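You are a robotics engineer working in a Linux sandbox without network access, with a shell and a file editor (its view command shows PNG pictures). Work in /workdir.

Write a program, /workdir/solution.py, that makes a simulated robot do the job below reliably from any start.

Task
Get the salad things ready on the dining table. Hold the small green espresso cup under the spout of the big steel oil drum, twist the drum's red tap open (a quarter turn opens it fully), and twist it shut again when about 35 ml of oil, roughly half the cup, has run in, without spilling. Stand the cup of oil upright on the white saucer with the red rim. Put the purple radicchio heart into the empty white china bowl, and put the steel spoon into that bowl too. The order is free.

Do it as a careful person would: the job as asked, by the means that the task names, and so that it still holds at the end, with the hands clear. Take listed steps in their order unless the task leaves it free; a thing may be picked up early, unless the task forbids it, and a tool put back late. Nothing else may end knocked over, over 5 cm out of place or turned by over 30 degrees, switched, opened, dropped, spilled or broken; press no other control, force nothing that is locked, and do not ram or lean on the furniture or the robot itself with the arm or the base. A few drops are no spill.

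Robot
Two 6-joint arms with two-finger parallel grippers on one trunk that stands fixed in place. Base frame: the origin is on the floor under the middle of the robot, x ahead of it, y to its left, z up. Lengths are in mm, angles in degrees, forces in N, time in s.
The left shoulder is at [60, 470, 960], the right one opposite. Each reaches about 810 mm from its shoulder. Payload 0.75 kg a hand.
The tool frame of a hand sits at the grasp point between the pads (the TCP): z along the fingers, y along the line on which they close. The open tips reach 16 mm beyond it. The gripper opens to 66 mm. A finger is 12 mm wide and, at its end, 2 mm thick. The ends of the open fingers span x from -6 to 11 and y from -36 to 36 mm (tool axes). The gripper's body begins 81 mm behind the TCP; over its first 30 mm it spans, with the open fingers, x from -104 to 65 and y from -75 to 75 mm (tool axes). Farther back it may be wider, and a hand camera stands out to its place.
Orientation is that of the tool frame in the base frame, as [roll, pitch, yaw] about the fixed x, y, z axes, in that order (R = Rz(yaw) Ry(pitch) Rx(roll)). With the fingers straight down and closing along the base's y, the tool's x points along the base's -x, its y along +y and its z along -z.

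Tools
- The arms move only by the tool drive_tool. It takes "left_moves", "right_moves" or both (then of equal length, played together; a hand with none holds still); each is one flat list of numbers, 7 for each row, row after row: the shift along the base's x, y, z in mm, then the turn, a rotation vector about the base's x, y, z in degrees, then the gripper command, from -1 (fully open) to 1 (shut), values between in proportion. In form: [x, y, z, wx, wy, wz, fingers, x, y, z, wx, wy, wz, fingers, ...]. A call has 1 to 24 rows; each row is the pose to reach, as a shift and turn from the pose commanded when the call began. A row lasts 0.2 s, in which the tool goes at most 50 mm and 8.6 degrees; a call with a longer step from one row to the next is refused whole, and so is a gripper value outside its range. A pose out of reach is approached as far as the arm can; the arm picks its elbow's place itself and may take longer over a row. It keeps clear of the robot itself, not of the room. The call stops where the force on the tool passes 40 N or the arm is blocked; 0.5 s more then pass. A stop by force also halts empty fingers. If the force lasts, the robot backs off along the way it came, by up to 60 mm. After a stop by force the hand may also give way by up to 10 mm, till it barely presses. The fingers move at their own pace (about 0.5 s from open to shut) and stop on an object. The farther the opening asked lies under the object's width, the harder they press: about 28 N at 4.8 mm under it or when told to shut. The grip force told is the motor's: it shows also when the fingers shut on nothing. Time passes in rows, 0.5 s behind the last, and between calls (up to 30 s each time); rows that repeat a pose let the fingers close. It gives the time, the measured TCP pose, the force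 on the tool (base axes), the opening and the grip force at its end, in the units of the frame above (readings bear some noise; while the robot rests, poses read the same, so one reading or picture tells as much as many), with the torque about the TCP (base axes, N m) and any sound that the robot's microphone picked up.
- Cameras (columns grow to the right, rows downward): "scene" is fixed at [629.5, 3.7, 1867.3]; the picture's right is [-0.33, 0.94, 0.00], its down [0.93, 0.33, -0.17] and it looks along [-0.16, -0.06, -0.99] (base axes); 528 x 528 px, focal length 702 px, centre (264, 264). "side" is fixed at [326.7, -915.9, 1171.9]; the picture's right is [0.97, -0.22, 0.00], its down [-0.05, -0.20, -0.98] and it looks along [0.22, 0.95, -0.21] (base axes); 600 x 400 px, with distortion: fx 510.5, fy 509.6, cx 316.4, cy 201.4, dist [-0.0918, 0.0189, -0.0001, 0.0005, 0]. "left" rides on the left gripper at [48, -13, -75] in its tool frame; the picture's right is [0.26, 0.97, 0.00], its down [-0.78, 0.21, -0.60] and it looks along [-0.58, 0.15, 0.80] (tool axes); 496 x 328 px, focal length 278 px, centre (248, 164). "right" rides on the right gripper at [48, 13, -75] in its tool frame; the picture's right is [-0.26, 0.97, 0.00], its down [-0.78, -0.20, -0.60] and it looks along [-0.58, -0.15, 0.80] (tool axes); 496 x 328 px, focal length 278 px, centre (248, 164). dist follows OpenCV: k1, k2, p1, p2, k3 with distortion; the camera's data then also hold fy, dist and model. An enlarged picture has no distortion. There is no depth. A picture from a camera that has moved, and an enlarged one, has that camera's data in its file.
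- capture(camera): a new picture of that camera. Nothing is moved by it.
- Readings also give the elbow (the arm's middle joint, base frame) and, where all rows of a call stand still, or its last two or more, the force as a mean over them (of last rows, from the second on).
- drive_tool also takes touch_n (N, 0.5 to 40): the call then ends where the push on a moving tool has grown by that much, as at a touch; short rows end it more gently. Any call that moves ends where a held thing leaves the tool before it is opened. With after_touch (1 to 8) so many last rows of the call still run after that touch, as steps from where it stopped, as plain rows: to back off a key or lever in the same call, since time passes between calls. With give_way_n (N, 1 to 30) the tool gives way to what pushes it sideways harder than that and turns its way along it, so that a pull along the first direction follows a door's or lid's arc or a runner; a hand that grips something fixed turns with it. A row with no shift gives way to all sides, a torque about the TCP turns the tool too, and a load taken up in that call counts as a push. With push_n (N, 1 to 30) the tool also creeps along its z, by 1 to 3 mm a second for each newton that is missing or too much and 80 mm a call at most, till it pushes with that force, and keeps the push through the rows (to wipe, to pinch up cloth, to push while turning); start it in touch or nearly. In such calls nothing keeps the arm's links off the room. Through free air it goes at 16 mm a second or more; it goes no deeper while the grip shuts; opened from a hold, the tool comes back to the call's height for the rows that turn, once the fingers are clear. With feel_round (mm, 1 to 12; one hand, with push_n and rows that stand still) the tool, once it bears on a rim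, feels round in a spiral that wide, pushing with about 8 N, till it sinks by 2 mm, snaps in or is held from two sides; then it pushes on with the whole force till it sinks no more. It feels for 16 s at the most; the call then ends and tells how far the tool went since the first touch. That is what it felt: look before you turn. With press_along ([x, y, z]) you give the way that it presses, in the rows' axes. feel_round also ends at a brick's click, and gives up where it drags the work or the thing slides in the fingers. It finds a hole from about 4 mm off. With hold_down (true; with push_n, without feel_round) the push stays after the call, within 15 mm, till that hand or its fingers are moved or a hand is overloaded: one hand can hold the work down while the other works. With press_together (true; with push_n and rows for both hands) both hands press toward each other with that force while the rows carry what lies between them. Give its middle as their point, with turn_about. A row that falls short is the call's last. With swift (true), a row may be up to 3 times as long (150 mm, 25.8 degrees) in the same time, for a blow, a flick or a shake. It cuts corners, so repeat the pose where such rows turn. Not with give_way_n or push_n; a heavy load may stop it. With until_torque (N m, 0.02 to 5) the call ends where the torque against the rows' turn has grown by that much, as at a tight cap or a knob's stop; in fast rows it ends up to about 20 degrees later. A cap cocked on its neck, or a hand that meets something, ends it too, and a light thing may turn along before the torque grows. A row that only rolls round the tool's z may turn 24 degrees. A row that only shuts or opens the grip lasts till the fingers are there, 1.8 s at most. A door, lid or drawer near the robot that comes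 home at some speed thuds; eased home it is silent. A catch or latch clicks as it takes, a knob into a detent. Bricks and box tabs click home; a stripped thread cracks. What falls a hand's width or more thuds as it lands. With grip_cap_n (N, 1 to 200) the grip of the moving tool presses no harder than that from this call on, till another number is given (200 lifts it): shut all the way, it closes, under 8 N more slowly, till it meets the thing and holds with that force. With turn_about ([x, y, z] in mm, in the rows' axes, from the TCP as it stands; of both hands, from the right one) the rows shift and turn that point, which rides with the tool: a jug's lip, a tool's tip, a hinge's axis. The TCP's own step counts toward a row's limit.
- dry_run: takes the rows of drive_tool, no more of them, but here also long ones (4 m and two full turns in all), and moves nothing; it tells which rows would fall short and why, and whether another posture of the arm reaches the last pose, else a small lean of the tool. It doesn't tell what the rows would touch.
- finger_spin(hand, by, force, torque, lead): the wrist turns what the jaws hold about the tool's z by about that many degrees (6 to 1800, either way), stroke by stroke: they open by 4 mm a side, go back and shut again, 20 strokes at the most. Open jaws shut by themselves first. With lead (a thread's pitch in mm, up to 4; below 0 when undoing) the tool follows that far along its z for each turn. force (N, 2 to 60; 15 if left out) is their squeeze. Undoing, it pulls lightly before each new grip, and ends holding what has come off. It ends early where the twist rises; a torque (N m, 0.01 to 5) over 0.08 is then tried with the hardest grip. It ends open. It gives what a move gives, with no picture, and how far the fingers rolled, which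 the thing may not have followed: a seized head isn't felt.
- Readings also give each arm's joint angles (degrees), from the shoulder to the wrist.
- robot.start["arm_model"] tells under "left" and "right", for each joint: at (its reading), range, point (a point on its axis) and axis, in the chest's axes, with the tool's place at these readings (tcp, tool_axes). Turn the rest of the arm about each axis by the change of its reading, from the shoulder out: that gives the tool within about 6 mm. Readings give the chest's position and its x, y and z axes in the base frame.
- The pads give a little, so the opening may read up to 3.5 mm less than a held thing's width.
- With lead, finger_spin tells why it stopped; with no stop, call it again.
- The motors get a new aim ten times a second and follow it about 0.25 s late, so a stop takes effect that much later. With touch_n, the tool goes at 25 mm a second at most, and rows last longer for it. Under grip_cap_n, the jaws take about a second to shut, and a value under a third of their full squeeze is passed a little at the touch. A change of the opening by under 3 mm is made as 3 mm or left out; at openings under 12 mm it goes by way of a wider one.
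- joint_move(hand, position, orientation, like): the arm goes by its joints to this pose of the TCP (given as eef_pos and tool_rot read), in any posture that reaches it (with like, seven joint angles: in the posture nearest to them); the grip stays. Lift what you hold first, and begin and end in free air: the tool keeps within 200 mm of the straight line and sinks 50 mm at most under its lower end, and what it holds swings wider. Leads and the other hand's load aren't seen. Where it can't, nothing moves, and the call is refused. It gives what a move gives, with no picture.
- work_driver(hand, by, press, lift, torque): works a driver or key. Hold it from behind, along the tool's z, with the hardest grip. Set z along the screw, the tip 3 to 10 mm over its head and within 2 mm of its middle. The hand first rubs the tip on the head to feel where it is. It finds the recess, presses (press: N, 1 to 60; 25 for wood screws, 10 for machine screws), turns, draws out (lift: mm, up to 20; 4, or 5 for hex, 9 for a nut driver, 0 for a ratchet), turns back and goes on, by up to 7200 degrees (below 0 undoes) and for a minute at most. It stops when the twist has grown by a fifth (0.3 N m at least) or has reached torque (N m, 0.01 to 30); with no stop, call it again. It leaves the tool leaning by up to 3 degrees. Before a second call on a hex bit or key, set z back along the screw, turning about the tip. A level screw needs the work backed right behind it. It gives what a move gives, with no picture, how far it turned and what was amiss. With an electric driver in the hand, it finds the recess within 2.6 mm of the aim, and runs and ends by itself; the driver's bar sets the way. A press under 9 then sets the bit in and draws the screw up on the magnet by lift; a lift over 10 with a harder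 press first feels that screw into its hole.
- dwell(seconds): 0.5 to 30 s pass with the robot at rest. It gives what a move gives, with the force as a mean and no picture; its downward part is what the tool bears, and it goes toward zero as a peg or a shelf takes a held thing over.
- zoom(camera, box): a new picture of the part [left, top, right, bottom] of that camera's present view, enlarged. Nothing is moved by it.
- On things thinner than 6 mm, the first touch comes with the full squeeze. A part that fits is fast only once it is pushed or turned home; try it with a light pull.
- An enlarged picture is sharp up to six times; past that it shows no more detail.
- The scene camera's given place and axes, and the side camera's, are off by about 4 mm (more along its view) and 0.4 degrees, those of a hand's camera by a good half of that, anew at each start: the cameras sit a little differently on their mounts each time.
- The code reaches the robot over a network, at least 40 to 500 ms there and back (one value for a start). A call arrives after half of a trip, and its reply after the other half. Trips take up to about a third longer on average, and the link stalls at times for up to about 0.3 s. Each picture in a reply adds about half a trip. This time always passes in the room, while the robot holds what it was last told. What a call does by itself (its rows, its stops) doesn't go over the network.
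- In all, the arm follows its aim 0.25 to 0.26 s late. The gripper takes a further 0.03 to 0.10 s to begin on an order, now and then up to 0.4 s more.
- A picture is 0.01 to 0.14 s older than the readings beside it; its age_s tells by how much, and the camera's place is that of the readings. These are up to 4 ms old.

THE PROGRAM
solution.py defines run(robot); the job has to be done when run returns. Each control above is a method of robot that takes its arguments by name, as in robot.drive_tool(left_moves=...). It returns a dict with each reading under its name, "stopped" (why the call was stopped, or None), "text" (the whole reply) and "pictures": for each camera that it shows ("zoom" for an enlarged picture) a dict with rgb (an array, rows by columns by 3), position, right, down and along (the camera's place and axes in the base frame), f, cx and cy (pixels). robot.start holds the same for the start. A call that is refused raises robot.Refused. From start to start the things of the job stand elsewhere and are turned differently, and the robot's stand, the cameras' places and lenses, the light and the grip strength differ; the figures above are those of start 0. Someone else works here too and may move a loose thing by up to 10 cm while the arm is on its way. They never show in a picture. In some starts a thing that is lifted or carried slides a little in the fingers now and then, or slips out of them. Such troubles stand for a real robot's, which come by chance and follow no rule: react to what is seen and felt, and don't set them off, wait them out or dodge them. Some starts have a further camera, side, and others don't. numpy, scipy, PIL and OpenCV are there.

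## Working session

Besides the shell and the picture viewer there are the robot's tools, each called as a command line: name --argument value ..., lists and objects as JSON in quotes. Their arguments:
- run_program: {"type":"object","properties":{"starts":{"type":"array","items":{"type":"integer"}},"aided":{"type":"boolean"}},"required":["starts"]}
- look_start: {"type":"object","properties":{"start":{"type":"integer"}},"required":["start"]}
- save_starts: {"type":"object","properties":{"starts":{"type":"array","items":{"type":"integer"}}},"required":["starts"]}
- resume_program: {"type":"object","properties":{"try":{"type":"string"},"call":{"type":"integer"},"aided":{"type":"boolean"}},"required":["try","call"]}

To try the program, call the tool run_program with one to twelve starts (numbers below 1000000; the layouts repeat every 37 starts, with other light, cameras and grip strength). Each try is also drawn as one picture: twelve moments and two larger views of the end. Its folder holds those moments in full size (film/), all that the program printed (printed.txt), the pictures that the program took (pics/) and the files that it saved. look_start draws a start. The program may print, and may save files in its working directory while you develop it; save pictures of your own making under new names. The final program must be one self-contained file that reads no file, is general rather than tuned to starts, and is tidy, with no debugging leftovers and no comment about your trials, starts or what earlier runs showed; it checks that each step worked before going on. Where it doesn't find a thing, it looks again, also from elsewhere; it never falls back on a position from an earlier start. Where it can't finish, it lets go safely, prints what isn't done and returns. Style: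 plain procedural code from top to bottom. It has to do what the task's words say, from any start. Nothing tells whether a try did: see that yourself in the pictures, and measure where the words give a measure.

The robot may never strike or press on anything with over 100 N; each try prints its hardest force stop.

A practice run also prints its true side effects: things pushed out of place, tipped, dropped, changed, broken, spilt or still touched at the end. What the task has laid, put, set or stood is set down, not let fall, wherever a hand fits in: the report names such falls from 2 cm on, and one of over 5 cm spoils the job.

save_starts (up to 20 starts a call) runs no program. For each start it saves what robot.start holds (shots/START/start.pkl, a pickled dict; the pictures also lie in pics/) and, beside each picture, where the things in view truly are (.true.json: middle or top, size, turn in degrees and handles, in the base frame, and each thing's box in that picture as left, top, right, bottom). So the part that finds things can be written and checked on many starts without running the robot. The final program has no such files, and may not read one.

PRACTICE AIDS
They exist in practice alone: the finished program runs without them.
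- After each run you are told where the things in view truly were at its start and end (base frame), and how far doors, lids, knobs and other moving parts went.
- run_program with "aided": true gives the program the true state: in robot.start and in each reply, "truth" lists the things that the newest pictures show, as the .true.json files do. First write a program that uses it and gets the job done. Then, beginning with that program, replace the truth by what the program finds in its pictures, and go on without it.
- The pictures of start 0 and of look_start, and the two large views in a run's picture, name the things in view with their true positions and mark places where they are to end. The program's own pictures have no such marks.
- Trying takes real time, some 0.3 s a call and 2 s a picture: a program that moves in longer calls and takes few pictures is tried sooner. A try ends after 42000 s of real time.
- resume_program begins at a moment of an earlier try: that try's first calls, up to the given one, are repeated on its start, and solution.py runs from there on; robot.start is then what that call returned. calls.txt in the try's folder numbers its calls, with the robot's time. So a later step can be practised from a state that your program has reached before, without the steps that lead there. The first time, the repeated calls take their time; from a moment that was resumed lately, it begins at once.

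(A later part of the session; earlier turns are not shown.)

View /workdir/runs/039_start58/film.png

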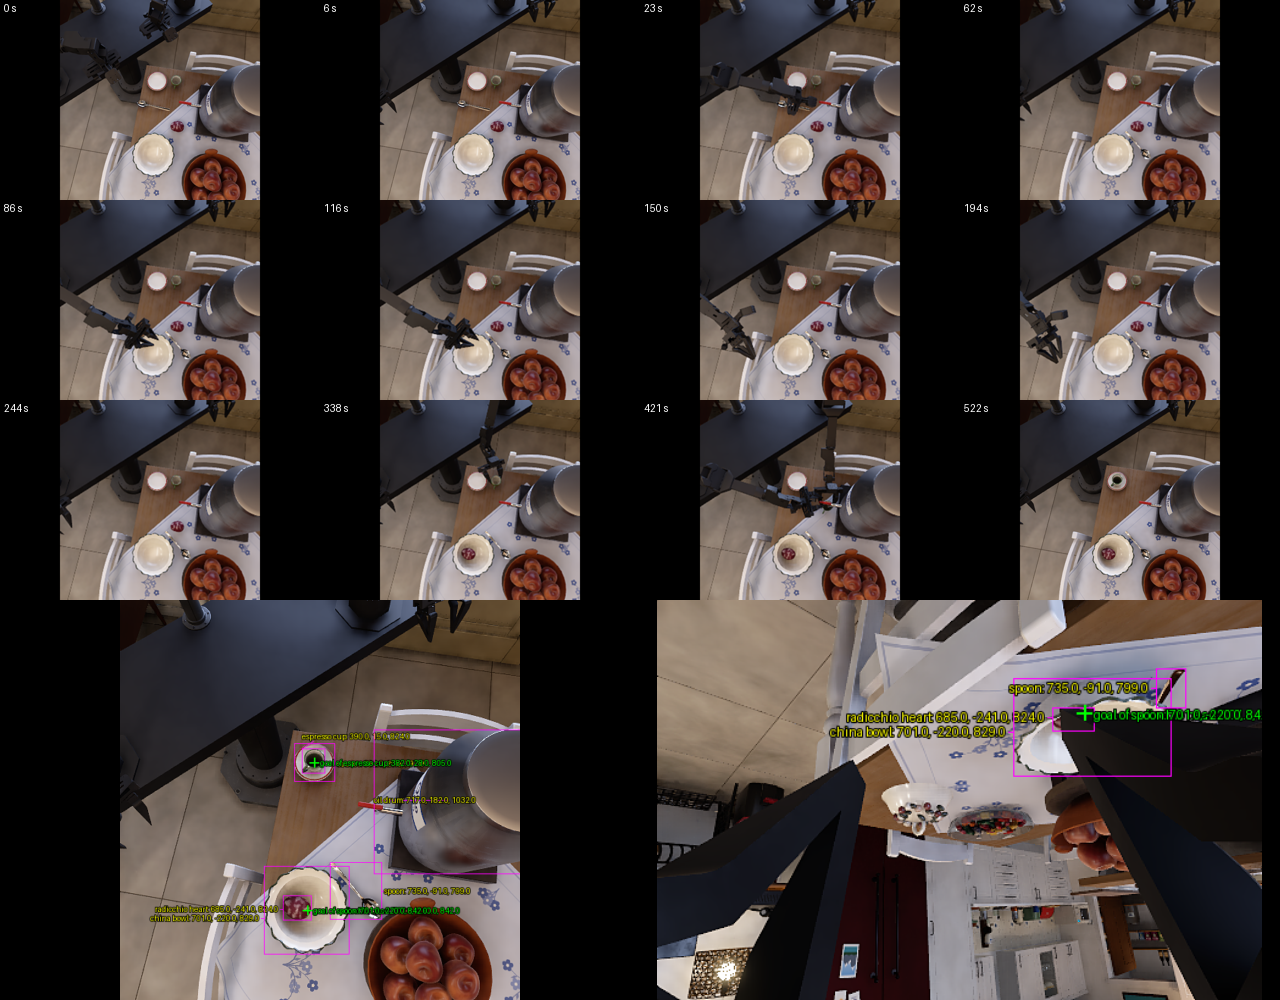

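```bash
cd /workdir && wc -l src/*.py && cat src/a_motion.py src/c_plan.py
```

```text
  314 src/a_motion.py
  255 src/b_vision.py
  113 src/c_plan.py
  252 src/d_handle.py
  374 src/e_oil.py
   43 src/f_run.py
 1351 total
"""Put the radicchio and the spoon into the bowl, fill the cup at the oil tap and stand it on the saucer.

Lengths are in mm and angles in degrees. A thing's pose is [x, y, z, yaw, tilt about x, tilt about y].
"""
import cv2
import numpy as np
from scipy.optimize import differential_evolution, least_squares
from scipy.signal import fftconvolve
from scipy.spatial.transform import Rotation

UP = np.array([0.0, 0.0, 1.0])
TABLE = 790.0
SHOULDER = {"left": np.array([60.0, 470.0, 960.0]), "right": np.array([60.0, -470.0, 960.0])}
MIRROR = {"left": -1.0, "right": 1.0}
UPPER_ARM, FOREARM, WRIST, ELBOW_KINK = 305.85, 300.0, 199.7, 11.23
DEAD_BAND = np.array([0.11, 1.15, 0.0, 0.3, 0.2, 0.14, 0.2])
USUAL_SAG = np.array([0.0, 1.5, 0.0, 0.45, 0.0, 0.1, 0.0])
SAG_SPREAD = np.array([0.1, 0.6, 0.0, 0.3, 0.0, 0.2, 0.0])
PARKED = np.array([10.0, -30.0, 0.0, 125.0, 0.0, 50.0, 0.0])
JOINT_LIMITS = np.array([174.0, 69.8, 0.0, 177.0, 174.0, 104.0, 174.0])
WIDE = 66.0
NOTHING = np.zeros((0, 3))

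arms = {}
things = {}


class Unfinished(Exception):
    """A step that could not be done."""


# Geometry

def unit(v):
    v = np.asarray(v, float)
    return v / np.maximum(np.linalg.norm(v, axis=-1, keepdims=True), 1e-9)


def length(v):
    return np.linalg.norm(v, axis=-1)


def dot(a, b):
    return np.sum(a * b, axis=-1)


def turn(rotation_vector):
    return Rotation.from_rotvec(rotation_vector, degrees=True).as_matrix()


def turn_of(matrix):
    return Rotation.from_matrix(matrix).as_rotvec(degrees=True)


def euler(order, *angles):
    angles = np.stack(np.broadcast_arrays(*angles), -1).astype(float)
    matrices = Rotation.from_euler(order, angles.reshape(-1, len(order)), degrees=True).as_matrix()
    return matrices.reshape(angles.shape[:-1] + (3, 3))


def level(heading):
    h = np.radians(heading)
    return np.stack([np.cos(h), np.sin(h), np.zeros_like(h)], -1)


def heading_of(v):
    return np.degrees(np.arctan2(v[..., 1], v[..., 0]))


def wrap(angle):
    return (angle + 180.0) % 360.0 - 180.0


def grid(*values):
    return np.stack(np.meshgrid(*values, indexing="ij"), -1).reshape(-1, len(values)).astype(float)


def ring(radius, z, count=36):
    return radius * level(np.arange(count) * 360.0 / count) + z * UP


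def axes_of(x):
    return turn([x[4], x[5], 0]) @ turn([0, 0, x[3]])


def placed(points, x):
    return np.asarray(points, float) @ axes_of(x).T + x[:3]


def local(points, x):
    return (points - x[:3]) @ axes_of(x)


def upright(point, yaw=0.0):
    return np.r_[point, yaw, 0.0, 0.0]


def spread(points, origin, axes):
    return origin[..., None, :] + points @ np.swapaxes(axes, -1, -2)


def tool_axes(heading, dip, roll=0.0):
    """Tool frames whose fingers point along a heading and dip below level; at roll 0 the camera is underneath."""
    return euler("ZYZ", heading, 90.0 + np.asarray(dip), roll)


# Arms

def arm_pose(hand, q):
    q = np.moveaxis(q, -1, 0)
    side = MIRROR[hand]
    upper, fore = (euler("ZY", side * q[0], q[1] + bend) for bend in (ELBOW_KINK, q[3]))
    axes = fore @ euler("ZYZ", side * q[4], q[5], side * q[6])
    return SHOULDER[hand] + UPPER_ARM * upper[..., 2] + FOREARM * fore[..., 2] + WRIST * axes[..., 2], axes


def reach_with(hand, point, wrist, hand_length=WRIST):
    """Joint angles that put the tool on a point with the given wrist angles; too far away leaves the elbow straight."""
    side, to = MIRROR[hand], point - SHOULDER[hand]
    x, y, z = np.moveaxis(FOREARM * UP + hand_length * euler("ZY", side * wrist[..., 0], wrist[..., 1])[..., 2], -1, 0)
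    out, link = np.sqrt(np.maximum(length(to[..., :2]) ** 2 - y ** 2, 1.0)), np.hypot(x, z)
    bend = np.arccos(np.clip((out ** 2 + to[..., 2] ** 2 - UPPER_ARM ** 2 - link ** 2) / (2 * UPPER_ARM * link), -1, 1))
    lean = np.arctan2(out, to[..., 2]) - np.arctan2(link * np.sin(bend), UPPER_ARM + link * np.cos(bend))
    upper = np.stack([side * (heading_of(to) - np.degrees(np.arctan2(y, out))), np.degrees(lean) - ELBOW_KINK, 0 * lean,
                      np.degrees(bend - np.arctan2(x, z)) + ELBOW_KINK], -1)
    return np.concatenate([upper, np.broadcast_to(wrist, upper.shape[:-1] + (3,))], -1)


def wrist_angles(hand, inner, twist):
    """With a twist of the forearm: the wrist angles nearest to a tool frame in the forearm's, and how far they miss."""
    inner = euler("Z", -MIRROR[hand] * twist) @ inner
    pitch, roll = np.arctan2(inner[..., 0, 2], inner[..., 2, 2]), np.arctan2(inner[..., 1, 0], inner[..., 1, 1])
    return np.stack([twist, np.degrees(pitch), MIRROR[hand] * np.degrees(roll)], -1), np.degrees(np.abs(inner[..., 1, 2]))


def arm_joints(hand, tcp, axes):
    """Joint angles for tool poses, with the wrist wound up as little as may be."""
    q = reach_with(hand, tcp - WRIST * axes[..., 2], np.zeros(3), 0.0)
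    inner = np.swapaxes(arm_pose(hand, q)[1], -1, -2) @ axes
    twist = MIRROR[hand] * heading_of(inner[..., 2])
    one, other = (wrist_angles(hand, inner, wrap(twist + by))[0] for by in (0.0, 180.0))
    q[..., 4:] = np.where(np.abs(one[..., :1]) + np.abs(one[..., 2:]) > 180, other, one)
    return q


def nearest_joints(hand, tcp, axes, like):
    """Joint angles for a tool pose near like; the orientation gives a little rather than spin a straight wrist."""
    inner = arm_pose(hand, arm_joints(hand, tcp, axes) * [1, 1, 1, 1, 0, 0, 0])[1].T @ axes
    wrists, miss = wrist_angles(hand, inner, np.arange(-172.0, 172.1, 0.25))
    twist, pitch, roll = wrists.T
    roll = like[4] + like[6] - twist + wrap(twist + roll - like[4] - like[6])
    cost = (miss ** 2 + np.maximum(np.abs(roll) - 172, 0) ** 2 + (0.012 * twist) ** 2 + (0.012 * roll) ** 2
            + ((twist - like[4]) * (0.015 + 0.1 * np.abs(np.sin(np.radians(pitch))))) ** 2)
    return reach_with(hand, tcp, np.c_[twist, pitch, roll.clip(-172, 172)][cost.argmin()])


def joint_room(q):
    """Degrees left before the nearest joint limit; the elbow's is where the arm is nearly straight."""
    q = np.moveaxis(q, -1, 0)
    return np.min([69.5 - q[1], (q[3] - 24) / 2.5, (170 - np.abs(q[4])) / 3, (100 - np.abs(q[5])) / 3,
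                   (170 - np.abs(q[6])) / 3], 0)


def take_readings(reply):
    for hand, arm in arms.items():
        arm["tcp"] = np.array(reply[hand + "_eef_pos"], float)
        arm["axes"] = Rotation.from_euler("xyz", reply[hand + "_tool_rot"], degrees=True).as_matrix()
        arm["joints"] = np.array(reply[hand + "_joint angles"], float)
        arm["gap"] = reply[hand + "_finger_gap"]


def pose(hand):
    return arms[hand]["tcp"], arms[hand]["axes"]


def short_steps(hand, before, aim):
    """Joint angles on the way to an aim, no farther apart than a row can go."""
    (a, from_axes), (b, to_axes) = arm_pose(hand, before), arm_pose(hand, aim)
    if length(b - a) < 46 and length(turn_of(to_axes @ from_axes.T)) < 7.3 and np.abs(aim - before).max() < 14:
        return [aim]
    middle = (before + aim) / 2
    return short_steps(hand, before, middle) + short_steps(hand, middle, aim)


def swing_to(robot, hand, q):
    """Let the robot itself go to joint angles; this also settles what it takes to be its commanded pose."""
    tcp, axes = arm_pose(hand, q)
    orientation = Rotation.from_matrix(axes).as_euler("xyz", degrees=True)
    try:
        reply = robot.joint_move(hand=hand, position=tcp.tolist(), orientation=orientation.tolist(), like=q.tolist())
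    except robot.Refused:
        return
    take_readings(reply)
    arms[hand]["aim"] = arms[hand]["joints"] - arms[hand]["sag"] if reply["stopped"] else q


def drive(robot, hand, aims, widths=None, **options):
    """Command joint angles and finger openings, one set a row, in as few calls as may be; false when cut short."""
    arm = arms[hand]
    aims = np.clip(aims, -JOINT_LIMITS, JOINT_LIMITS)
    widths = np.broadcast_to(arm["width"] if widths is None else widths, len(aims))
    steps = [(q, width) for before, aim, width in zip([arm["aim"], *aims], aims, widths)
             for q in short_steps(hand, before, aim)]
    while steps:
        tcp, axes = arm_pose(hand, arm["aim"])
        rows = []
        while steps and len(rows) < 24 and (not rows or length(rows[-1][3:6]) < 70):
            aim, width = steps.pop(0)
            row_tcp, row_axes = arm_pose(hand, aim)
            rows.append(np.r_[row_tcp - tcp, turn_of(row_axes @ axes.T), np.clip(1 - 2 * width / WIDE, -1, 1)])
        reply = robot.drive_tool(**{hand + "_moves": np.ravel(rows).tolist()}, **options)
        take_readings(reply)
        arm.update(aim=aim, width=width)
        cut_short = reply["stopped"] or "out of reach" in reply["text"]
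        if cut_short or np.abs(aim - arm["joints"]).max() > 60:
            arm["aim"] = arm["joints"] - arm["sag"]
            if "left the tool" in (reply["stopped"] or ""):
                arm["load"] = NOTHING
            if not reply["stopped"]:
                swing_to(robot, hand, arm["aim"])
            return not (cut_short or steps)
    return True


def follow(robot, hand, path, widths=None, free=True):
    """Go through joint angles, leading each joint by its friction and its sag; the sag is learnt in free air."""
    arm = arms[hand]
    first = last = arm["joints"]
    lead = np.clip(arm["aim"] + arm["sag"] - first, -DEAD_BAND, DEAD_BAND)
    aims = []
    for q in path:
        lead = np.clip(lead + 25 * (q - last), -DEAD_BAND, DEAD_BAND)
        aims.append(q + lead - arm["sag"])
        last = q
    if not drive(robot, hand, aims, widths):
        return False
    if free and np.allclose(arm["aim"], aims[-1]):
        behind = arm["aim"] - arm["joints"]
        sliding = (np.abs(lead) == DEAD_BAND) & ((arm["joints"] - first) * np.sign(lead) > 0.1)
        lead = np.where(sliding, lead, np.clip(behind + arm["sag"], -DEAD_BAND, DEAD_BAND))
        arm["sag"] = np.clip(0.4 * arm["sag"] + 0.6 * (lead - behind), USUAL_SAG - SAG_SPREAD, USUAL_SAG + SAG_SPREAD)
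    return True


def eased(count):
    t = np.arange(1, count + 2)[:, None].clip(max=count) / count
    return t * t * (3 - 2 * t)


def line(hand, tcp, axes, step):
    """Joint angles along a straight line towards a tool pose, at most step mm apart, as far as the arm reaches."""
    start, start_axes = pose(hand)
    first = arms[hand]["joints"]
    stops = np.linspace(tcp, start, 60)
    ends = arm_joints(hand, stops, axes)
    tcp = stops[np.argmax((ends[:, 1] < 70.0) & (ends[:, 3] > 22))]
    change = nearest_joints(hand, tcp, axes, first) - first
    swing = max(length(turn_of(axes @ start_axes.T)), abs(change[4]) / 3)
    t = eased(int(1.5 * max(length(tcp - start) / step, swing / min(6.0, step / 2.5))) + 2)
    return reach_with(hand, start + t * (tcp - start), (first + t * change)[:, 4:])


def rear_up(robot, hand):
    """Draw a stretched arm in by bobbing the hand, so that shoulder and elbow always turn the same way."""
    for rows, shoulder, elbow in ((7, -12.0, -2.0), (4, 2.5, 13.0)):
        follow(robot, hand, arms[hand]["joints"] + eased(rows) * [0, shoulder, 0, elbow, 0, 0, 0], free=False)


def persist(robot, hand, plan, width=None, free=True):
    """Follow a path that is planned for a pace, the fingers keeping step if a new opening is given.

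    Joint friction reads as a force, most of all when shoulder and elbow of a stretched arm turn against each
    other. So a move that is stopped is planned again from where the hand has got to.
    """
    arm = arms[hand]
    for pace in (1.0, 1.0, 0.6, 0.6, 0.4):
        path = plan(pace)
        widths = None if width is None else arm["width"] + eased(len(path) - 1)[:, 0] * (width - arm["width"])
        if follow(robot, hand, path, widths, free):
            return True
        if arm["joints"][3] < min(46, path[-1][3] - 2):
            rear_up(robot, hand)
    return False


def move(robot, hand, tcp, axes=None, step=25.0, width=None, free=True):
    axes = arms[hand]["axes"] if axes is None else axes
    return persist(robot, hand, lambda pace: line(hand, tcp, axes, step * pace), width, free)


def trim_height(robot, hand, z):
    """Set the tool's height with the elbow alone, which has far less friction than the shoulder."""
    arm, elbow = arms[hand], np.eye(7)[3]
    for _ in range(4):
        if abs(z - arm["tcp"][2]) < 1.3:
            return
        rise = arm_pose(hand, arm["joints"] + elbow)[0][2] - arm["tcp"][2]
        follow(robot, hand, [arm["joints"] + elbow * (z - arm["tcp"][2]) / rise] * 2)


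def swivel(robot, hand, q, offsets, width=None):
    """Swing the arm from q about its base alone, which keeps its height, through offsets to its left, one a row.

    Gives the offset that the tool has reached.
    """
    out = arm_pose(hand, q)[0] - SHOULDER[hand]
    per_degree = np.radians(length(out[:2]))
    drive(robot, hand, q - arms[hand]["sag"] + np.outer(offsets, np.eye(7)[0]) * MIRROR[hand] / per_degree, width)
    return (heading_of(arms[hand]["tcp"] - SHOULDER[hand]) - heading_of(out)) * per_degree


def set_fingers(robot, hand, width, rows=4, **options):
    drive(robot, hand, [arms[hand]["aim"]] * rows, width, **options)
    return arms[hand]["gap"]


# Planning

ROOMY = 20.0

# The hand behind its fingers, as ranges of x, y and z in the tool frame: rails, cameras and wrist.
HAND_BODY = [((-35, 32), (-74, 74), (-96, -88)), ((-22, 22), (-74, 74), (-88, -66)), ((44, 65), (-25, 25), (-94, -72)),
             ((-107, -57), (-23, 23), (-135, -95)), ((-30, 28), (-35, 35), (-220, -96))]

# Obstacles, as ranges of x, y and z and a corner radius in each thing's own frame. The tap's frame also holds
# what stands around it: pipe, spout, drum, block, fruit bowl and two chair backs.
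BLOCKS = {
    "cup": [((-28, 28), (-28, 28), (-26, 26), 28), ((20, 50), (-5, 5), (-16, 21), 4)],
    "saucer": [((-58, 58), (-58, 58), (-13, 2), 58)],
    "radicchio": [((-35, 35), (-28, 28), (-26, 24), 28)],
    "spoon": [((-94, 31), (-6, 6), (-9, 6), 5), ((31, 95), (-20, 20), (-9, 8), 19)],
    "bowl": [((-101, 101), (-101, 101), (-74, 4), 101)],
    "lever": [((-65, 53), (-8, 8), (-14, 6), 0), ((-65, 12), (-9, 9), (-32, -14), 0), ((-7, 7), (-7, 7), (-52, -32), 7),
              ((-325, -61), (-132, 132), (-114, 326), 132), ((-330, -58), (-136, 136), (-114, -63), 0),
              ((-325, 25), (180, 530), (-114, 106), 175), ((-380, 38), (-320, -262), (-900, -12), 0),
              ((322, 385), (190, 600), (-900, -30), 0)],
}
BOWL_WALL = [(0, -67), (40, -67), (62, -52), (72, -34), (80, -7), (100, 3)]


def hand_parts(width):
    """The hand as blocks of eight corners in the tool frame, the two fingers first."""
    tip, middle, root = (grid(xs, np.add(ys, width / 2), [z]) for xs, ys, z in
                         (((-7, 8), (0, 3), 16), ((-29, 27), (7, 24), -45), ((-22, 22), (7, 25), -66)))
    fingers = [np.vstack(ends) * [1, side, 1] for ends in ((tip, middle), (middle, root)) for side in (1, -1)]
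    return fingers + [grid(*ranges) for ranges in HAND_BODY]


def hand_points(width):
    points = []
    for corners in hand_parts(width):
        block = corners.reshape(2, 2, 2, 3)
        for _ in range(3):
            block = np.moveaxis(np.linspace(*block, int(length(block[1] - block[0]).max() / 22) + 2), 0, 2)
        points.append(block.reshape(-1, 3))
    return np.vstack(points)


def corner_distance(a, b):
    return np.sqrt(np.maximum(a, 0) ** 2 + np.maximum(b, 0) ** 2) + np.minimum(np.maximum(a, b), 0)


def distances_to(name, points):
    """Signed distances from points to each block of a thing."""
    p = np.moveaxis(local(points, things[name]), -1, 0).astype(np.float32, order="C")
    distances = []
    for *ranges, radius in BLOCKS[name]:
        x, y, z = (np.abs(at - (low + high) / 2) - (high - low) / 2 for at, (low, high) in zip(p, ranges))
        distances.append(corner_distance(corner_distance(x + radius, y + radius) - radius, z))
    if name == "bowl":
        out = np.hypot(p[0], p[1])
        over = [((p[2] - z0) * (r1 - r0) - (out - r0) * (z1 - z0)) / float(np.hypot(r1 - r0, z1 - z0))
                for (r0, z0), (r1, z1) in zip(BOWL_WALL, BOWL_WALL[1:])]
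        distances = [np.max([distances[0], np.min(over[:-1], 0), over[-1]], 0)]
    return distances


def clearances(points, skip=()):
    """How near a cloud of points comes to the table and to each obstacle."""
    distances = [d for name in things if name not in skip for d in distances_to(name, points)]
    return np.array([d.min(-1) for d in [points[..., 2] - TABLE, *distances]])


def crowding(points, skip=(), room=ROOMY):
    return np.sum(np.maximum(room - clearances(points, skip), 0) ** 2, 0)


def strain(hand, tcp, axes):
    """Zero for a pose well within the arm's reach; it rises steeply to about 700 at the limit, and on beyond it."""
    q = arm_joints(hand, tcp, axes)
    excess = np.maximum(6 - joint_room(q), 0) + length(arm_pose(hand, q)[0] - tcp) / 3
    return 6 * excess ** 2 + 0.4 * excess ** 4


def best_of(cost, bounds):
    found = differential_evolution(lambda x: cost(*x), bounds, strategy="randtobest1bin", popsize=20, maxiter=70, tol=0.0,
                                   recombination=0.9, seed=0, polish=False, vectorized=True, updating="deferred")
    return found.x, found.fun


def way_out(axes):
    """The direction in which a hand backs away: between straight up and back along its fingers."""
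    return unit(UP - axes[..., 2])


def arc_to(hand, q, pace):
    """A path by the joints that leans the arm back on the way, as far as it takes to pass over things."""
    arm = arms[hand]
    points = np.vstack([hand_points(arm["gap"]), arm["load"]])
    t = eased(int(max(length(arm_pose(hand, q)[0] - arm["tcp"]) / 22, np.abs(q - arm["joints"]).max() / 4) / pace) + 4)
    for lean in range(0, 40, 5):
        path = arm["joints"] + t * (q - arm["joints"]) - np.sin(np.pi * t) * [0, lean, 0, 0, 0, 0, 0]
        room = clearances(spread(points, *arm_pose(hand, np.vstack([arm["joints"], path]))))
        if np.all(room.min(1) > np.minimum(room[:, [0, -1]].min(1) - 3, 30)):
            break
    return path


def travel(robot, hand, q):
    return persist(robot, hand, lambda pace: arc_to(hand, q, pace))


def park(robot, hand):
    if np.abs(arms[hand]["joints"] - PARKED).max() > 6:
        travel(robot, hand, PARKED)
        arms[hand]["sag"] = USUAL_SAG
        swing_to(robot, hand, PARKED)
```

```bash
cd /workdir && cat src/d_handle.py
```

```text
# Handling

LOOKOUTS = (("right", 45.0), ("right", 22.0), ("left", -48.0))
SPOON = np.vstack([SPOON_HEAD[::4] + [0, 0, 3], [[63, 0, -4]], np.linspace([26, 0, 6], [-94, 0, -7], 13)])

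# The grip force, the least and the most opening of a good hold, and the shape that the hand then carries.
# A spoon that rolls onto its edge is held well, though the fingers then read as shut.
HOLDS = {"spoon": (20.0, -5.0, 12.0, SPOON), "radicchio": (6.0, 42.0, 64.5, RADICCHIO[::5]),
         "cup": (15.0, 50.5, 57.0, CUP_BODY[::3])}


def holding(hand):
    arm = arms[hand]
    return len(arm["load"]) > 0 and arm["gap"] > arm["held_gap"] - 18


def find(robot, name):
    """Look for a thing where it last was, then all over the table: from above, and failing that from the hands."""
    last = things.pop(name, None)
    if last is not None and seen_from_above(robot, name, last):
        return
    free = [hand for hand in arms if not holding(hand)]
    for hand in free:
        park(robot, hand)
    if any(seen_from_above(robot, name, x) for x, _ in search_table(look(robot, "scene"), name)):
        return
    for hand, heading in [lookout for lookout in LOOKOUTS if lookout[0] in free]:
        travel(robot, hand, arm_joints(hand, SHOULDER[hand] + 430 * level(heading) + 50 * UP, tool_axes(heading, 90.0)))
        picture = look(robot, hand)
        x, quality = next(search_table(picture, name))
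        park(robot, hand)
        if seen_from_above(robot, name, x):
            return
        if quality > MODELS[name]["sure"]:
            things[name] = upright(x[:3], handle_yaw(picture, x) if name == "cup" else x[3])
            return
    raise Unfinished(f"the {name} was not found")


def carried(tcp, axes, before, after):
    """A tool pose moved along with a thing."""
    return placed(local(tcp, before), after), axes_of(after) @ axes_of(before).T @ axes


def back_away(robot, hand, by):
    tcp, axes = pose(hand)
    return move(robot, hand, tcp + by * way_out(axes), free=False)


def view_pose(tcp, axes, x, z, pitch=0.0):
    """A pose from which to look at a grasp: pitched about the closing line, with the grasp point at x, z in its frame."""
    axes = axes @ euler("Y", pitch)
    return tcp - axes @ [x, 0, z], axes


def close_in(robot, hand, name, tcp, axes, views):
    """Look at a thing from each view in turn; gives the planned grasp as the arm must read it."""
    seen = things[name]
    first, first_axes = view_pose(tcp, axes, *views[0])
    travel(robot, hand, arm_joints(hand, first + 45 * way_out(first_axes), first_axes))
    for view, reach in zip(views, (45.0, 15.0)):
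        if not move(robot, hand, *view_pose(*carried(tcp, axes, things[name], seen), *view), width=WIDE):
            return None
        seen, quality = find_near(look(robot, hand), CLOSE_UPS[name], seen, reach)
        if quality < CLOSE_UPS[name]["sure"]:
            return None
    return carried(tcp, axes, things[name], seen)


def touch_down(robot, hand, depth):
    """Sink by up to depth until the hand, or what it holds, bears on something; then ease off."""
    tcp, axes = pose(hand)
    for sunk in np.arange(8.0, depth + 8.0, 6.0):
        before = arms[hand]["tcp"][2]
        moved = follow(robot, hand, line(hand, tcp - sunk * UP, axes, 3.0), free=False)
        if not moved or (sunk > 8 and arms[hand]["tcp"][2] > max(tcp[2] - sunk + 5.5, before - 2.5)):
            follow(robot, hand, [arms[hand]["joints"]] * 2, free=False)
            return True
    return False


def grip(robot, hand, name, tcp, axes):
    """Shut the fingers on a thing at a planned grasp; if the opening fits, it becomes the hand's load."""
    arm = arms[hand]
    force, least, most, shape = HOLDS[name]
    if not least < set_fingers(robot, hand, 0.0, 8, grip_cap_n=force) < most:
        return False
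    arm.update(load=(placed(shape, things.pop(name)) - tcp) @ axes, held_gap=arm["gap"],
               bias=(arm["tcp"] - tcp, axes.T @ arm["axes"]))
    return True


def as_read(hand, tcp, axes):
    """What the arm must read to be at a true pose, going by what it read when it gripped its load."""
    shift, twist = arms[hand]["bias"]
    return tcp + shift, axes @ twist


def let_go(robot, hand, width=WIDE, by=70.0):
    set_fingers(robot, hand, width)
    arms[hand]["load"] = NOTHING
    back_away(robot, hand, by)


def put_down(robot, hand):
    """Set down what the hand still holds, where it is, and take the hand away."""
    if holding(hand):
        touch_down(robot, hand, 250.0)
    let_go(robot, hand)
    park(robot, hand)


# The spoon and the radicchio

SPOON_OPENING = 34.0
SPOON_VIEW = (-78.0, 105.0)


def radicchio_grasp():
    """The radicchio barely fits between the fingers, and it pops out unless their tips get past its middle."""
    radicchio = things["radicchio"]

    def grasp(heading, dip, roll, short, high):
        axes = tool_axes(heading, dip, roll)
        return radicchio[:3] - short[..., None] * axes[..., 2] + high[..., None] * UP, axes

    def cost(heading, dip, roll, short, high):
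        tcp, axes = grasp(heading, dip, roll, short, high)
        width = 2 * length(axes[..., 1] @ axes_of(radicchio) * RADICCHIO_RADII)
        crowd = sum(crowding(spread(hand_points(WIDE), tcp - back * axes[..., 2], axes), ["radicchio"], 15.0)
                    for back in (0, 50))
        return (crowd + strain("right", tcp - 0.5 * short[..., None] * axes[..., 2], axes)
                + 25 * np.maximum(width - 59.5, 0) ** 2 + 4 * short ** 2 + 4 * high ** 2 + 0.02 * (roll ** 2 + (dip - 60) ** 2))

    bearing = heading_of(radicchio[:3] - SHOULDER["right"])
    return grasp(*best_of(cost, [(bearing - 60, bearing + 60), (20, 80), (-40, 40), (0, 16), (0, 8)])[0])


def pick_radicchio(robot):
    tcp, axes = radicchio_grasp()
    goal = close_in(robot, "right", "radicchio", tcp, axes, [(-8, 58), (-3, 26)])
    return goal and move(robot, "right", *goal, step=8.0, free=False) and grip(robot, "right", "radicchio", tcp, axes)


def spoon_grasp():
    spoon = things["spoon"]

    def grasp(along, lean, sideways, flip):
        axes = euler("ZXY", spoon[3] + 180.0 * (flip > 0), sideways, 180 + lean)
        return placed([0, 0, 4], spoon) + along[..., None] * level(spoon[3]) - 5 * axes[..., 2], axes

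    def cost(along, lean, sideways, flip):
        tcp, axes = grasp(along, lean, sideways, flip)
        return (crowding(spread(hand_points(SPOON_OPENING), tcp, axes), ["spoon"]) + strain("right", tcp + 30 * UP, axes)
                + strain("right", tcp + 10 * unit((tcp - SHOULDER["right"]) * [1, 1, 0]), axes)
                + strain("right", *view_pose(tcp, axes, *SPOON_VIEW)) + (along + 4) ** 2 + 0.1 * lean ** 2 + 0.3 * sideways ** 2
                + 0.003 * np.abs(arm_joints("right", tcp, axes)[..., 6]) ** 2)

    return grasp(*best_of(cost, [(-30, 10), (-45, 45), (-35, 35), (-1, 1)])[0])


def spoon_view(tcp, axes):
    """The camera looks down as steeply as the reach allows: at a grazing angle it misjudges the distance."""
    pitches = np.arange(0.0, 55.0, 2.0)
    tcps, frames = view_pose(tcp, axes, *SPOON_VIEW, pitches)
    cost = (strain("right", tcps + 45 * way_out(frames), frames) + crowding(spread(hand_points(WIDE), tcps, frames))
            + 500 * np.maximum(frames[:, 2] @ [-0.6, 0, 0.8], -0.9))
    return (*SPOON_VIEW, pitches[cost.argmin()])


def pick_spoon(robot):
    """The fingertips go down to the table, and stay there as they close even if the hand leans to one side."""
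    tcp, axes = spoon_grasp()
    goal = close_in(robot, "right", "spoon", tcp, axes, [spoon_view(tcp, axes)])
    return (goal and move(robot, "right", goal[0] + 35 * UP, goal[1], width=SPOON_OPENING)
            and move(robot, "right", goal[0] + 10 * UP, goal[1], step=10.0, free=False) and touch_down(robot, "right", 32.0)
            and move(robot, "right", pose("right")[0] - 9 * abs(axes[2, 1]) * UP, width=SPOON_OPENING - 18, free=False)
            and grip(robot, "right", "spoon", tcp, axes))


def place_in_bowl(name, width):
    """The pose that holds the load lowest in the bowl, its heavy end first, with the hand clear of everything.

    The spoon's handle is kept out of the way of the hand that will come for the radicchio.
    """
    load, bowl, radicchio = arms["right"]["load"], things["bowl"], things.get("radicchio")
    kept_free = np.inf if radicchio is None else radicchio[:2] - 70 * unit(radicchio[:2] - SHOULDER["right"][:2])

    def release(heading, dip, roll, x, y, z):
        axes = tool_axes(heading, dip, roll)
        return bowl[:3] + np.stack([x, y, z], -1) - axes @ load.mean(0), axes

    def cost(heading, dip, roll, x, y, z):
        tcp, axes = release(heading, dip, roll, x, y, z)
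        held, read = spread(load, tcp, axes), as_read("right", tcp, axes)
        return (4 * crowding(spread(hand_points(width), tcp, axes), room=13.0) + strain("right", *read)
                + 0.4 * np.maximum(48 - arm_joints("right", *read)[..., 3], 0) ** 2
                + 20 * crowding(held, room=3.0) + 10 * crowding(held + 25 * way_out(axes)[:, None], room=5.0)
                + 0.1 * (x ** 2 + y ** 2) + 0.002 * roll ** 2 + 0.4 * (z + 54) ** 2 + 6 * z
                + 0.1 * np.maximum(160 - length(held[:, -1, :2] - kept_free), 0) ** 2
                + 3 * held[:, :10, 2].mean(-1) * (name == "spoon"))

    bearing = heading_of(bowl[:3] - SHOULDER["right"])
    bounds = [(bearing - 50, bearing + 50), (15, 90), (-170, 170), (-55, 55), (-55, 55), (-65, 15)]
    return release(*best_of(cost, bounds)[0])


def lower_into_bowl(robot, name, width):
    """Carry the load over the bowl, make sure that the bowl is still there, and lower the load into it."""
    for _ in range(3):
        if not (back_away(robot, "right", 60.0) and holding("right")):
            return False
        bowl = things["bowl"]
        tcp, axes = as_read("right", *place_in_bowl(name, width))
        if not (travel(robot, "right", arm_joints("right", tcp + 85 * way_out(axes), axes)) and holding("right")):
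            return False
        find(robot, "bowl")
        if length(things["bowl"][:3] - bowl[:3]) < 8:
            arrived = move(robot, "right", tcp + 20 * UP, axes, step=12.0, free=False)
            touch_down(robot, "right", 18.0)
            return arrived
    return False


def lies_in_bowl(robot, name):
    find(robot, "bowl")
    bowl, model = things["bowl"], MODELS[name]
    picture = look(robot, "scene", bowl[:3], 170.0)
    picture["seen"] &= behind(picture, placed(ring(76, -7), bowl))
    slopes, sunk = ((10, 22, 34), 24) if name == "spoon" else ((0,), 40)
    guesses = [np.r_[bowl[:3] - sunk * UP, yaw, slope * level(yaw + 90)[:2]] for yaw in model["yaws"] for slope in slopes]
    x = search(picture, model, guesses, 70.0, 1.2, -UP)
    x, quality = fit(picture, model, x, x, [5, 5, 0.1, 10, 5, 5])
    if quality > 0.26:
        things[name] = x
    return quality > 0.26


def put_in_bowl(robot, name):
    pick, width = (pick_spoon, SPOON_OPENING) if name == "spoon" else (pick_radicchio, WIDE)
    for _ in range(8):
        find(robot, name)
        picked = pick(robot)
        if picked and not lower_into_bowl(robot, name, width) and holding("right"):
            touch_down(robot, "right", 250.0)
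        let_go(robot, "right", width, 85.0)
        park(robot, "right")
        if picked and lies_in_bowl(robot, name):
            return
    raise Unfinished(f"the {name} could not be held")
```

```bash
cd /workdir && cat src/b_vision.py
```

```text
# Seeing

def solid_of(profile):
    return np.vstack([ring(radius, z) for radius, z in profile])


def rounded_box(xs, half_width, half_height):
    return np.vstack([grid((xs[0] + a, xs[1] - a), (b - half_width, half_width - b), (c - half_height, half_height - c))
                      for a, b, c in 1.5 * (1 - np.eye(3))])


CUP_BODY = solid_of([(16.5, -26), (24.3, -10.4), (26.2, 7), (27.4, 24.5), (26.3, 26)])
CUP_MOUTH = ring(24.8, 25.3)
RADICCHIO_RADII = np.array([37.0, 29.5, 27.0])
RADICCHIO = solid_of([(np.cos(a), np.sin(a)) for a in np.linspace(-1.5, 1.5, 13)]) * RADICCHIO_RADII
SPOON_HEAD = ring(1, 0) * [31.5, 19.5, 0] + [63, 0, 5]
SPOON_HANDLE = np.array([[x, side * half, z] for side in (-1, 1)
                         for x, half, z in ((-94, 2, -7), (-88, 6, -6), (-26, 4.5, -1), (26, 2.7, 6))])
LEVER = rounded_box((-6, 53), 6, 6)
DRUM = np.vstack([grid((-330, -60), (-135, 135), (-114, -64)), ring(131, 235) - [193, 0, 0]])

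# For each thing: the height of its origin, the shade that sets it off, the yaws to try, the share of its outline
# that must be seen, how far its yaw and tilt may be fitted, and its convex parts. A part's sign says whether it has
# more or less of that shade than what is around it.
MODELS = {
    "lever": dict(z=TABLE + 114, shade="red", yaws=range(140, 310, 6), sure=0.8, loose=(10, 1), parts=[(LEVER, 1)]),
    "bowl": dict(z=TABLE + 74, shade="light", yaws=[0], sure=0.6, loose=(0.1, 3), slack=2.0,
                 parts=[(ring(95, 0), 1), (ring(100, 0), -1)]),
    "saucer": dict(z=TABLE + 13, shade="red", yaws=[0], sure=0.6, loose=(0.1, 3),
                   parts=[(ring(55.5, 0), 1), (ring(51, 0), -1)]),
    "radicchio": dict(z=TABLE + 26, shade="purple", yaws=range(0, 180, 20), sure=0.7, loose=(1, 0.1), slack=2.0,
                      parts=[(RADICCHIO, 1)]),
    "cup": dict(z=TABLE + 26, shade="green", yaws=[0], sure=0.6, loose=(0.1, 4), parts=[(CUP_BODY, 1), (CUP_MOUTH, -1)]),
    "spoon": dict(z=TABLE + 9, shade="any", yaws=range(0, 360, 3), sure=0.72, loose=(10, 0.1),
                  parts=[(SPOON_HEAD, 1), (SPOON_HANDLE, 1)]),
}
CLOSE_UPS = dict(MODELS, spoon=dict(MODELS["spoon"], sure=0.55),
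                 cup=dict(MODELS["cup"], shade="flat green", sure=0.75, parts=[(CUP_BODY, 1)]))
CUP_RIM = dict(shade="green", loose=(0.1, 6), slack=0.7, parts=[(CUP_MOUTH, -1), (ring(27.6, 24.8), 1)])


def project(picture, points):
    d = points - picture["position"]
    depth = np.maximum(d @ picture["along"], 1.0)
    return (picture["cx"] + 1j * picture["cy"]) + picture["f"] * (d @ picture["right"] + 1j * (d @ picture["down"])) / depth


def sample(image, pixels):
    """An image's values at pixels, which are given as column + 1j * row."""
    at = (pixels - 0.5 - 0.5j).reshape(len(pixels), -1).astype(np.complex64)
    return cv2.remap(image.astype(np.float32), at.real, at.imag, cv2.INTER_LINEAR).reshape(pixels.shape + image.shape[2:])


def hull_of(pixels):
    return cv2.convexHull(np.c_[pixels.real, pixels.imag].astype(np.float32), returnPoints=False)[:, 0]


def behind(picture, points, margin=0.0):
    """The pixels that a convex body covers; the margin is an angle in radians."""
    pixels = project(picture, points)
    corners = pixels[hull_of(pixels)]
    free = np.ones(picture["rgb"].shape[:2], np.uint8)
    cv2.fillConvexPoly(free, np.clip(np.c_[corners.real, corners.imag], -9999, 9999).astype(np.int32), 0)
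    return cv2.distanceTransform(free, cv2.DIST_L2, 3) <= margin * picture["f"]


def facing(picture, centre, radius, grain, along=None):
    """The picture redrawn around a point, at grain mm a pixel, looking at that point or along a given direction."""
    along = unit(centre - picture["position"]) if along is None else along
    right = unit(picture["right"] - along * (picture["right"] @ along))
    size = int(2 * radius / grain)
    view = dict(position=picture["position"], along=along, right=right, down=np.cross(along, right),
                f=(centre - picture["position"]) @ along / grain, cx=0.0, cy=0.0)
    middle = size * (0.5 + 0.5j) - project(view, centre)
    view.update(cx=middle.real, cy=middle.imag)
    rows, columns = np.mgrid[:size, :size] + 0.5
    rays = along * view["f"] + (columns - view["cx"])[..., None] * right + (rows - view["cy"])[..., None] * view["down"]
    source = project(picture, picture["position"] + rays)
    blur = max(0.5 * picture["f"] / view["f"], 0.4)
    view["rgb"] = sample(cv2.GaussianBlur(picture["rgb"].astype(np.float32), (0, 0), blur), source)
    view["seen"] = cv2.erode(sample(picture["seen"], source), np.ones((5, 5))) > 0.99
    return view


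def redness(rgb):
    """Well above zero for red, well below for green, near zero for wood, cloth, china and steel."""
    return (rgb @ [1.0, -2.0, 1.0]) / (cv2.GaussianBlur(rgb.sum(-1), (0, 0), 6.0) + 30.0)


def purpleness(rgb):
    return np.clip(np.minimum(rgb @ [1.0, -1.0, 0.0], rgb @ [0.5, -2.5, 2.0]) / (rgb.sum(-1) + 60.0), 0.0, 0.07) * 12


def edges(view, shade, blur):
    """Edge strength, up to 1, and direction as complex numbers; for any shade the direction is doubled."""
    rgb = view["rgb"]
    red = redness(rgb)
    layers = {"red": 6 * red, "green": 9 * np.maximum(-red, -0.02), "flat green": 9 * np.clip(-red, -0.02, 0.15),
              "purple": purpleness(rgb), "light": 2 * np.log(rgb.mean(-1) + 20), "any": np.log(rgb + 20)}[shade]
    down, right = np.gradient(np.atleast_3d(cv2.GaussianBlur(layers, (0, 0), blur)), axis=(0, 1))
    slope = (right + 1j * down) * blur / 0.12
    slope = (slope ** 2).sum(-1) if shade == "any" else slope[..., 0] * np.abs(slope[..., 0])
    return view["seen"] * slope / (np.abs(slope) + 1)


def contour(view, model, x, count=60):
    """Points of the model's outline in its own frame, with their normals in the picture and the edges they expect."""
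    points, normals, signs = [], [], []
    for part, sign in model["parts"]:
        corners = part[hull_of(project(view, placed(part, x)))]
        corners = np.vstack([corners, corners[:1]])
        sides = np.diff(project(view, placed(corners, x)))
        run = np.r_[0, np.cumsum(np.abs(sides))]
        at = (np.arange(count) + 0.5) * run[-1] / count
        points.append(np.stack([np.interp(at, run, column) for column in corners.T], -1))
        normals.append(np.exp(1j * np.angle(-1j * sides))[np.searchsorted(run, at) - 1])
        signs.append(np.full(count, -sign))
    normals = np.concatenate(normals)
    return np.vstack(points), normals, normals ** 2 if model["shade"] == "any" else normals * np.concatenate(signs)


def size_of(model):
    return max(length(part).max() for part, _ in model["parts"])


def search(picture, model, guesses, reach, grain, along=None):
    """Slide the outline of each guessed pose across the picture by up to reach; the pose that fits best."""
    view = facing(picture, guesses[0][:3], reach + size_of(model) + 10, grain, along)
    field = edges(view, model["shade"], 1.0).astype(np.complex64)
    half = int(1.2 * size_of(model) / grain) + 2
    rows, columns = np.indices(field.shape)
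    best = (-1.0, guesses[0])
    for x in guesses:
        points, _, expected = contour(view, model, x)
        origin = project(view, x[:3])
        offsets = project(view, placed(points, x)) - origin
        kernel = np.zeros((2 * half + 1,) * 2, np.complex64)
        np.add.at(kernel, tuple(half - np.round([offsets.imag, offsets.real]).astype(int).clip(-half, half)), expected.conj())
        shifts = (columns + 1j * rows + 0.5 + 0.5j - origin) * ((x[:3] - view["position"]) @ view["along"]) / view["f"]
        scores = np.where(np.abs(shifts) <= reach, fftconvolve(field, kernel, "same").real / len(points), -1)
        shift = shifts.flat[scores.argmax()]
        if scores.max() > best[0]:
            best = (scores.max(), np.r_[x[:3] + shift.real * view["right"] + shift.imag * view["down"], x[3:]])
    return best[1]


def fit(picture, model, x, guess, doubt, grain=0.5):
    """Draw the outline onto the nearest edges; gives the pose and the share of the outline that edges confirm."""
    view = facing(picture, x[:3], size_of(model) + 15, grain)
    field = edges(view, model["shade"], 1.4)
    slack = model.get("slack", 1.0)
    for reach in (4.0, 2.5, 1.5, 1.2):
        points, normals, expected = contour(view, model, x)
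        offsets = np.arange(-reach * slack, reach * slack + 0.01, 0.1) / grain
        pixels = project(view, placed(points, x))[:, None] + offsets * normals[:, None]
        found = sample(np.dstack([field.real, field.imag]), pixels) @ [1, 1j]
        strength = (found * expected.conj()[:, None]).real
        weights = np.maximum(strength / (1.001 - np.abs(found)), 0) ** 3 + 1e-9
        targets = (pixels * weights).sum(1) / weights.sum(1)
        clear = strength.max(1) > 0.25

        def residuals(trial):
            off = ((project(view, placed(points, trial)) - targets) / normals).real * grain / (0.3 * reach * slack)
            return np.r_[clear * np.sign(off) * np.sqrt(np.log1p(off ** 2)), (trial - guess) / doubt]

        x = least_squares(residuals, x, x_scale=doubt, max_nfev=12).x
    seen = sample(view["seen"], project(view, placed(points, x))) > 0.5
    return x, clear.sum() / max(seen.sum(), 0.45 * len(seen))


def find_on_table(picture, name, centre, reach, grain):
    """An upright thing at the height of a point and within reach of it, in a picture from above."""
    model = MODELS[name]
    guesses = [upright(centre[:3], yaw) for yaw in model["yaws"]]
    x = search(picture, model, guesses, reach, grain, -UP)
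    return fit(picture, model, x, x, [5, 5, 0.1, 10, 0.1, 0.1])


def find_near(picture, model, guess, reach):
    """A thing that a hand camera sees near where it is expected; a shiny one shows no true size, so its height is kept."""
    yaw, tilt = model["loose"]
    shiny = model["shade"] == "any"
    turns = range(-3 * int(yaw / 3), int(yaw) + 1, 3)
    sight = unit(guess[:3] - picture["position"])
    depths = [0] if shiny else reach / 5 * np.array([0, -1, 1, -2, 2, -3, 3])
    guesses = [guess + np.r_[sight * depth, by, 0, 0] for depth in depths for by in turns]
    x = search(picture, model, guesses, reach, 1.2, -UP if shiny else None)
    return fit(picture, model, x, np.r_[x[:4], guess[4:]], [10, 10, 0.1 if shiny else 10, yaw, tilt, tilt])


def handle_yaw(picture, cup):
    yaws = np.arange(0.0, 360.0, 3.0)
    points = np.stack([cup[:3] + radius * level(yaws) + z * UP for radius, z in ((38, 18), (42, 16), (46, 12))])
    view = facing(picture, cup[:3], 60.0, 0.7)
    return yaws[sample(redness(view["rgb"]), project(view, points)).sum(0).argmin()]


def look(robot, camera, centre=None, radius=None, whole=None):
    """A new picture, or an enlarged one of a ball of space in a whole picture; what hands or drum cover is unseen."""
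    if centre is None:
        picture = robot.capture(camera=camera)["pictures"][camera]
    else:
        whole = whole or robot.start["pictures"][camera]
        rows, columns = whole["rgb"].shape[:2]
        half = min(whole["f"] * radius / ((centre - whole["position"]) @ whole["along"]), rows / 2, columns / 2)
        middle = project(whole, centre)
        middle = np.clip([middle.real, middle.imag], half, [columns - half, rows - half])
        picture = robot.zoom(camera=camera, box=np.r_[middle - half, middle + half].astype(int).tolist())["pictures"]["zoom"]
    picture = {key: np.asarray(picture[key]) for key in ("rgb", "position", "right", "down", "along", "f", "cx", "cy")}
    if camera == "scene":
        parts = [spread(part, arm["tcp"] - arm["bias"][0], arm["axes"]) for arm in arms.values() for part in hand_parts(arm["gap"])]
        parts += [placed(DRUM, things["lever"])] if "lever" in things else []
        covers = [behind(picture, part, 0.006) for part in parts if centre is None or part[:, 2].max() > centre[2]]
    else:
        covers = [behind(picture, spread(part, *pose(camera)), 0.03) for part in hand_parts(arms[camera]["gap"])[:2]]
    picture["seen"] = ~np.any(covers, 0)
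    return picture


def table_space():
    """Corners of the space over the table in front of the drum; until the tap is found, of all the arms can reach."""
    if "lever" in things:
        return placed(grid((-70, 310), (-250, 480), (-114, -60)), things["lever"])
    return grid((250, 900), (-350, 350), (TABLE, TABLE + 120))


def search_table(picture, name):
    """Places of a thing in a picture of the table, the likeliest first, each with its quality."""
    taken = [placed(DRUM if other == "lever" else MODELS[other]["parts"][0][0], things[other]) for other in things]
    seen = picture["seen"] & behind(picture, table_space())
    middle = np.r_[table_space().mean(0)[:2], MODELS[name]["z"]]
    for _ in range(3):
        seen &= ~np.any([behind(picture, points, 0.005) for points in taken], 0)
        x, quality = find_on_table(dict(picture, seen=seen), name, middle, 400.0, 1.6)
        taken = [placed(MODELS[name]["parts"][0][0], x)]
        yield x, quality


def from_above(robot, name, guess, sure=None):
    """A thing's pose, if the scene camera shows it near a guess."""
    size = size_of(MODELS[name])
    picture = look(robot, "scene", guess[:3], 1.7 * size + 10)
    x, quality = find_on_table(picture, name, guess, 0.7 * size, 1.0)
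    if quality < (sure or MODELS[name]["sure"]):
        return None
    return upright(x[:3], handle_yaw(picture, x) if name == "cup" else x[3])


def seen_from_above(robot, name, guess):
    x = from_above(robot, name, guess)
    if x is not None:
        things[name] = x
    return x is not None
```

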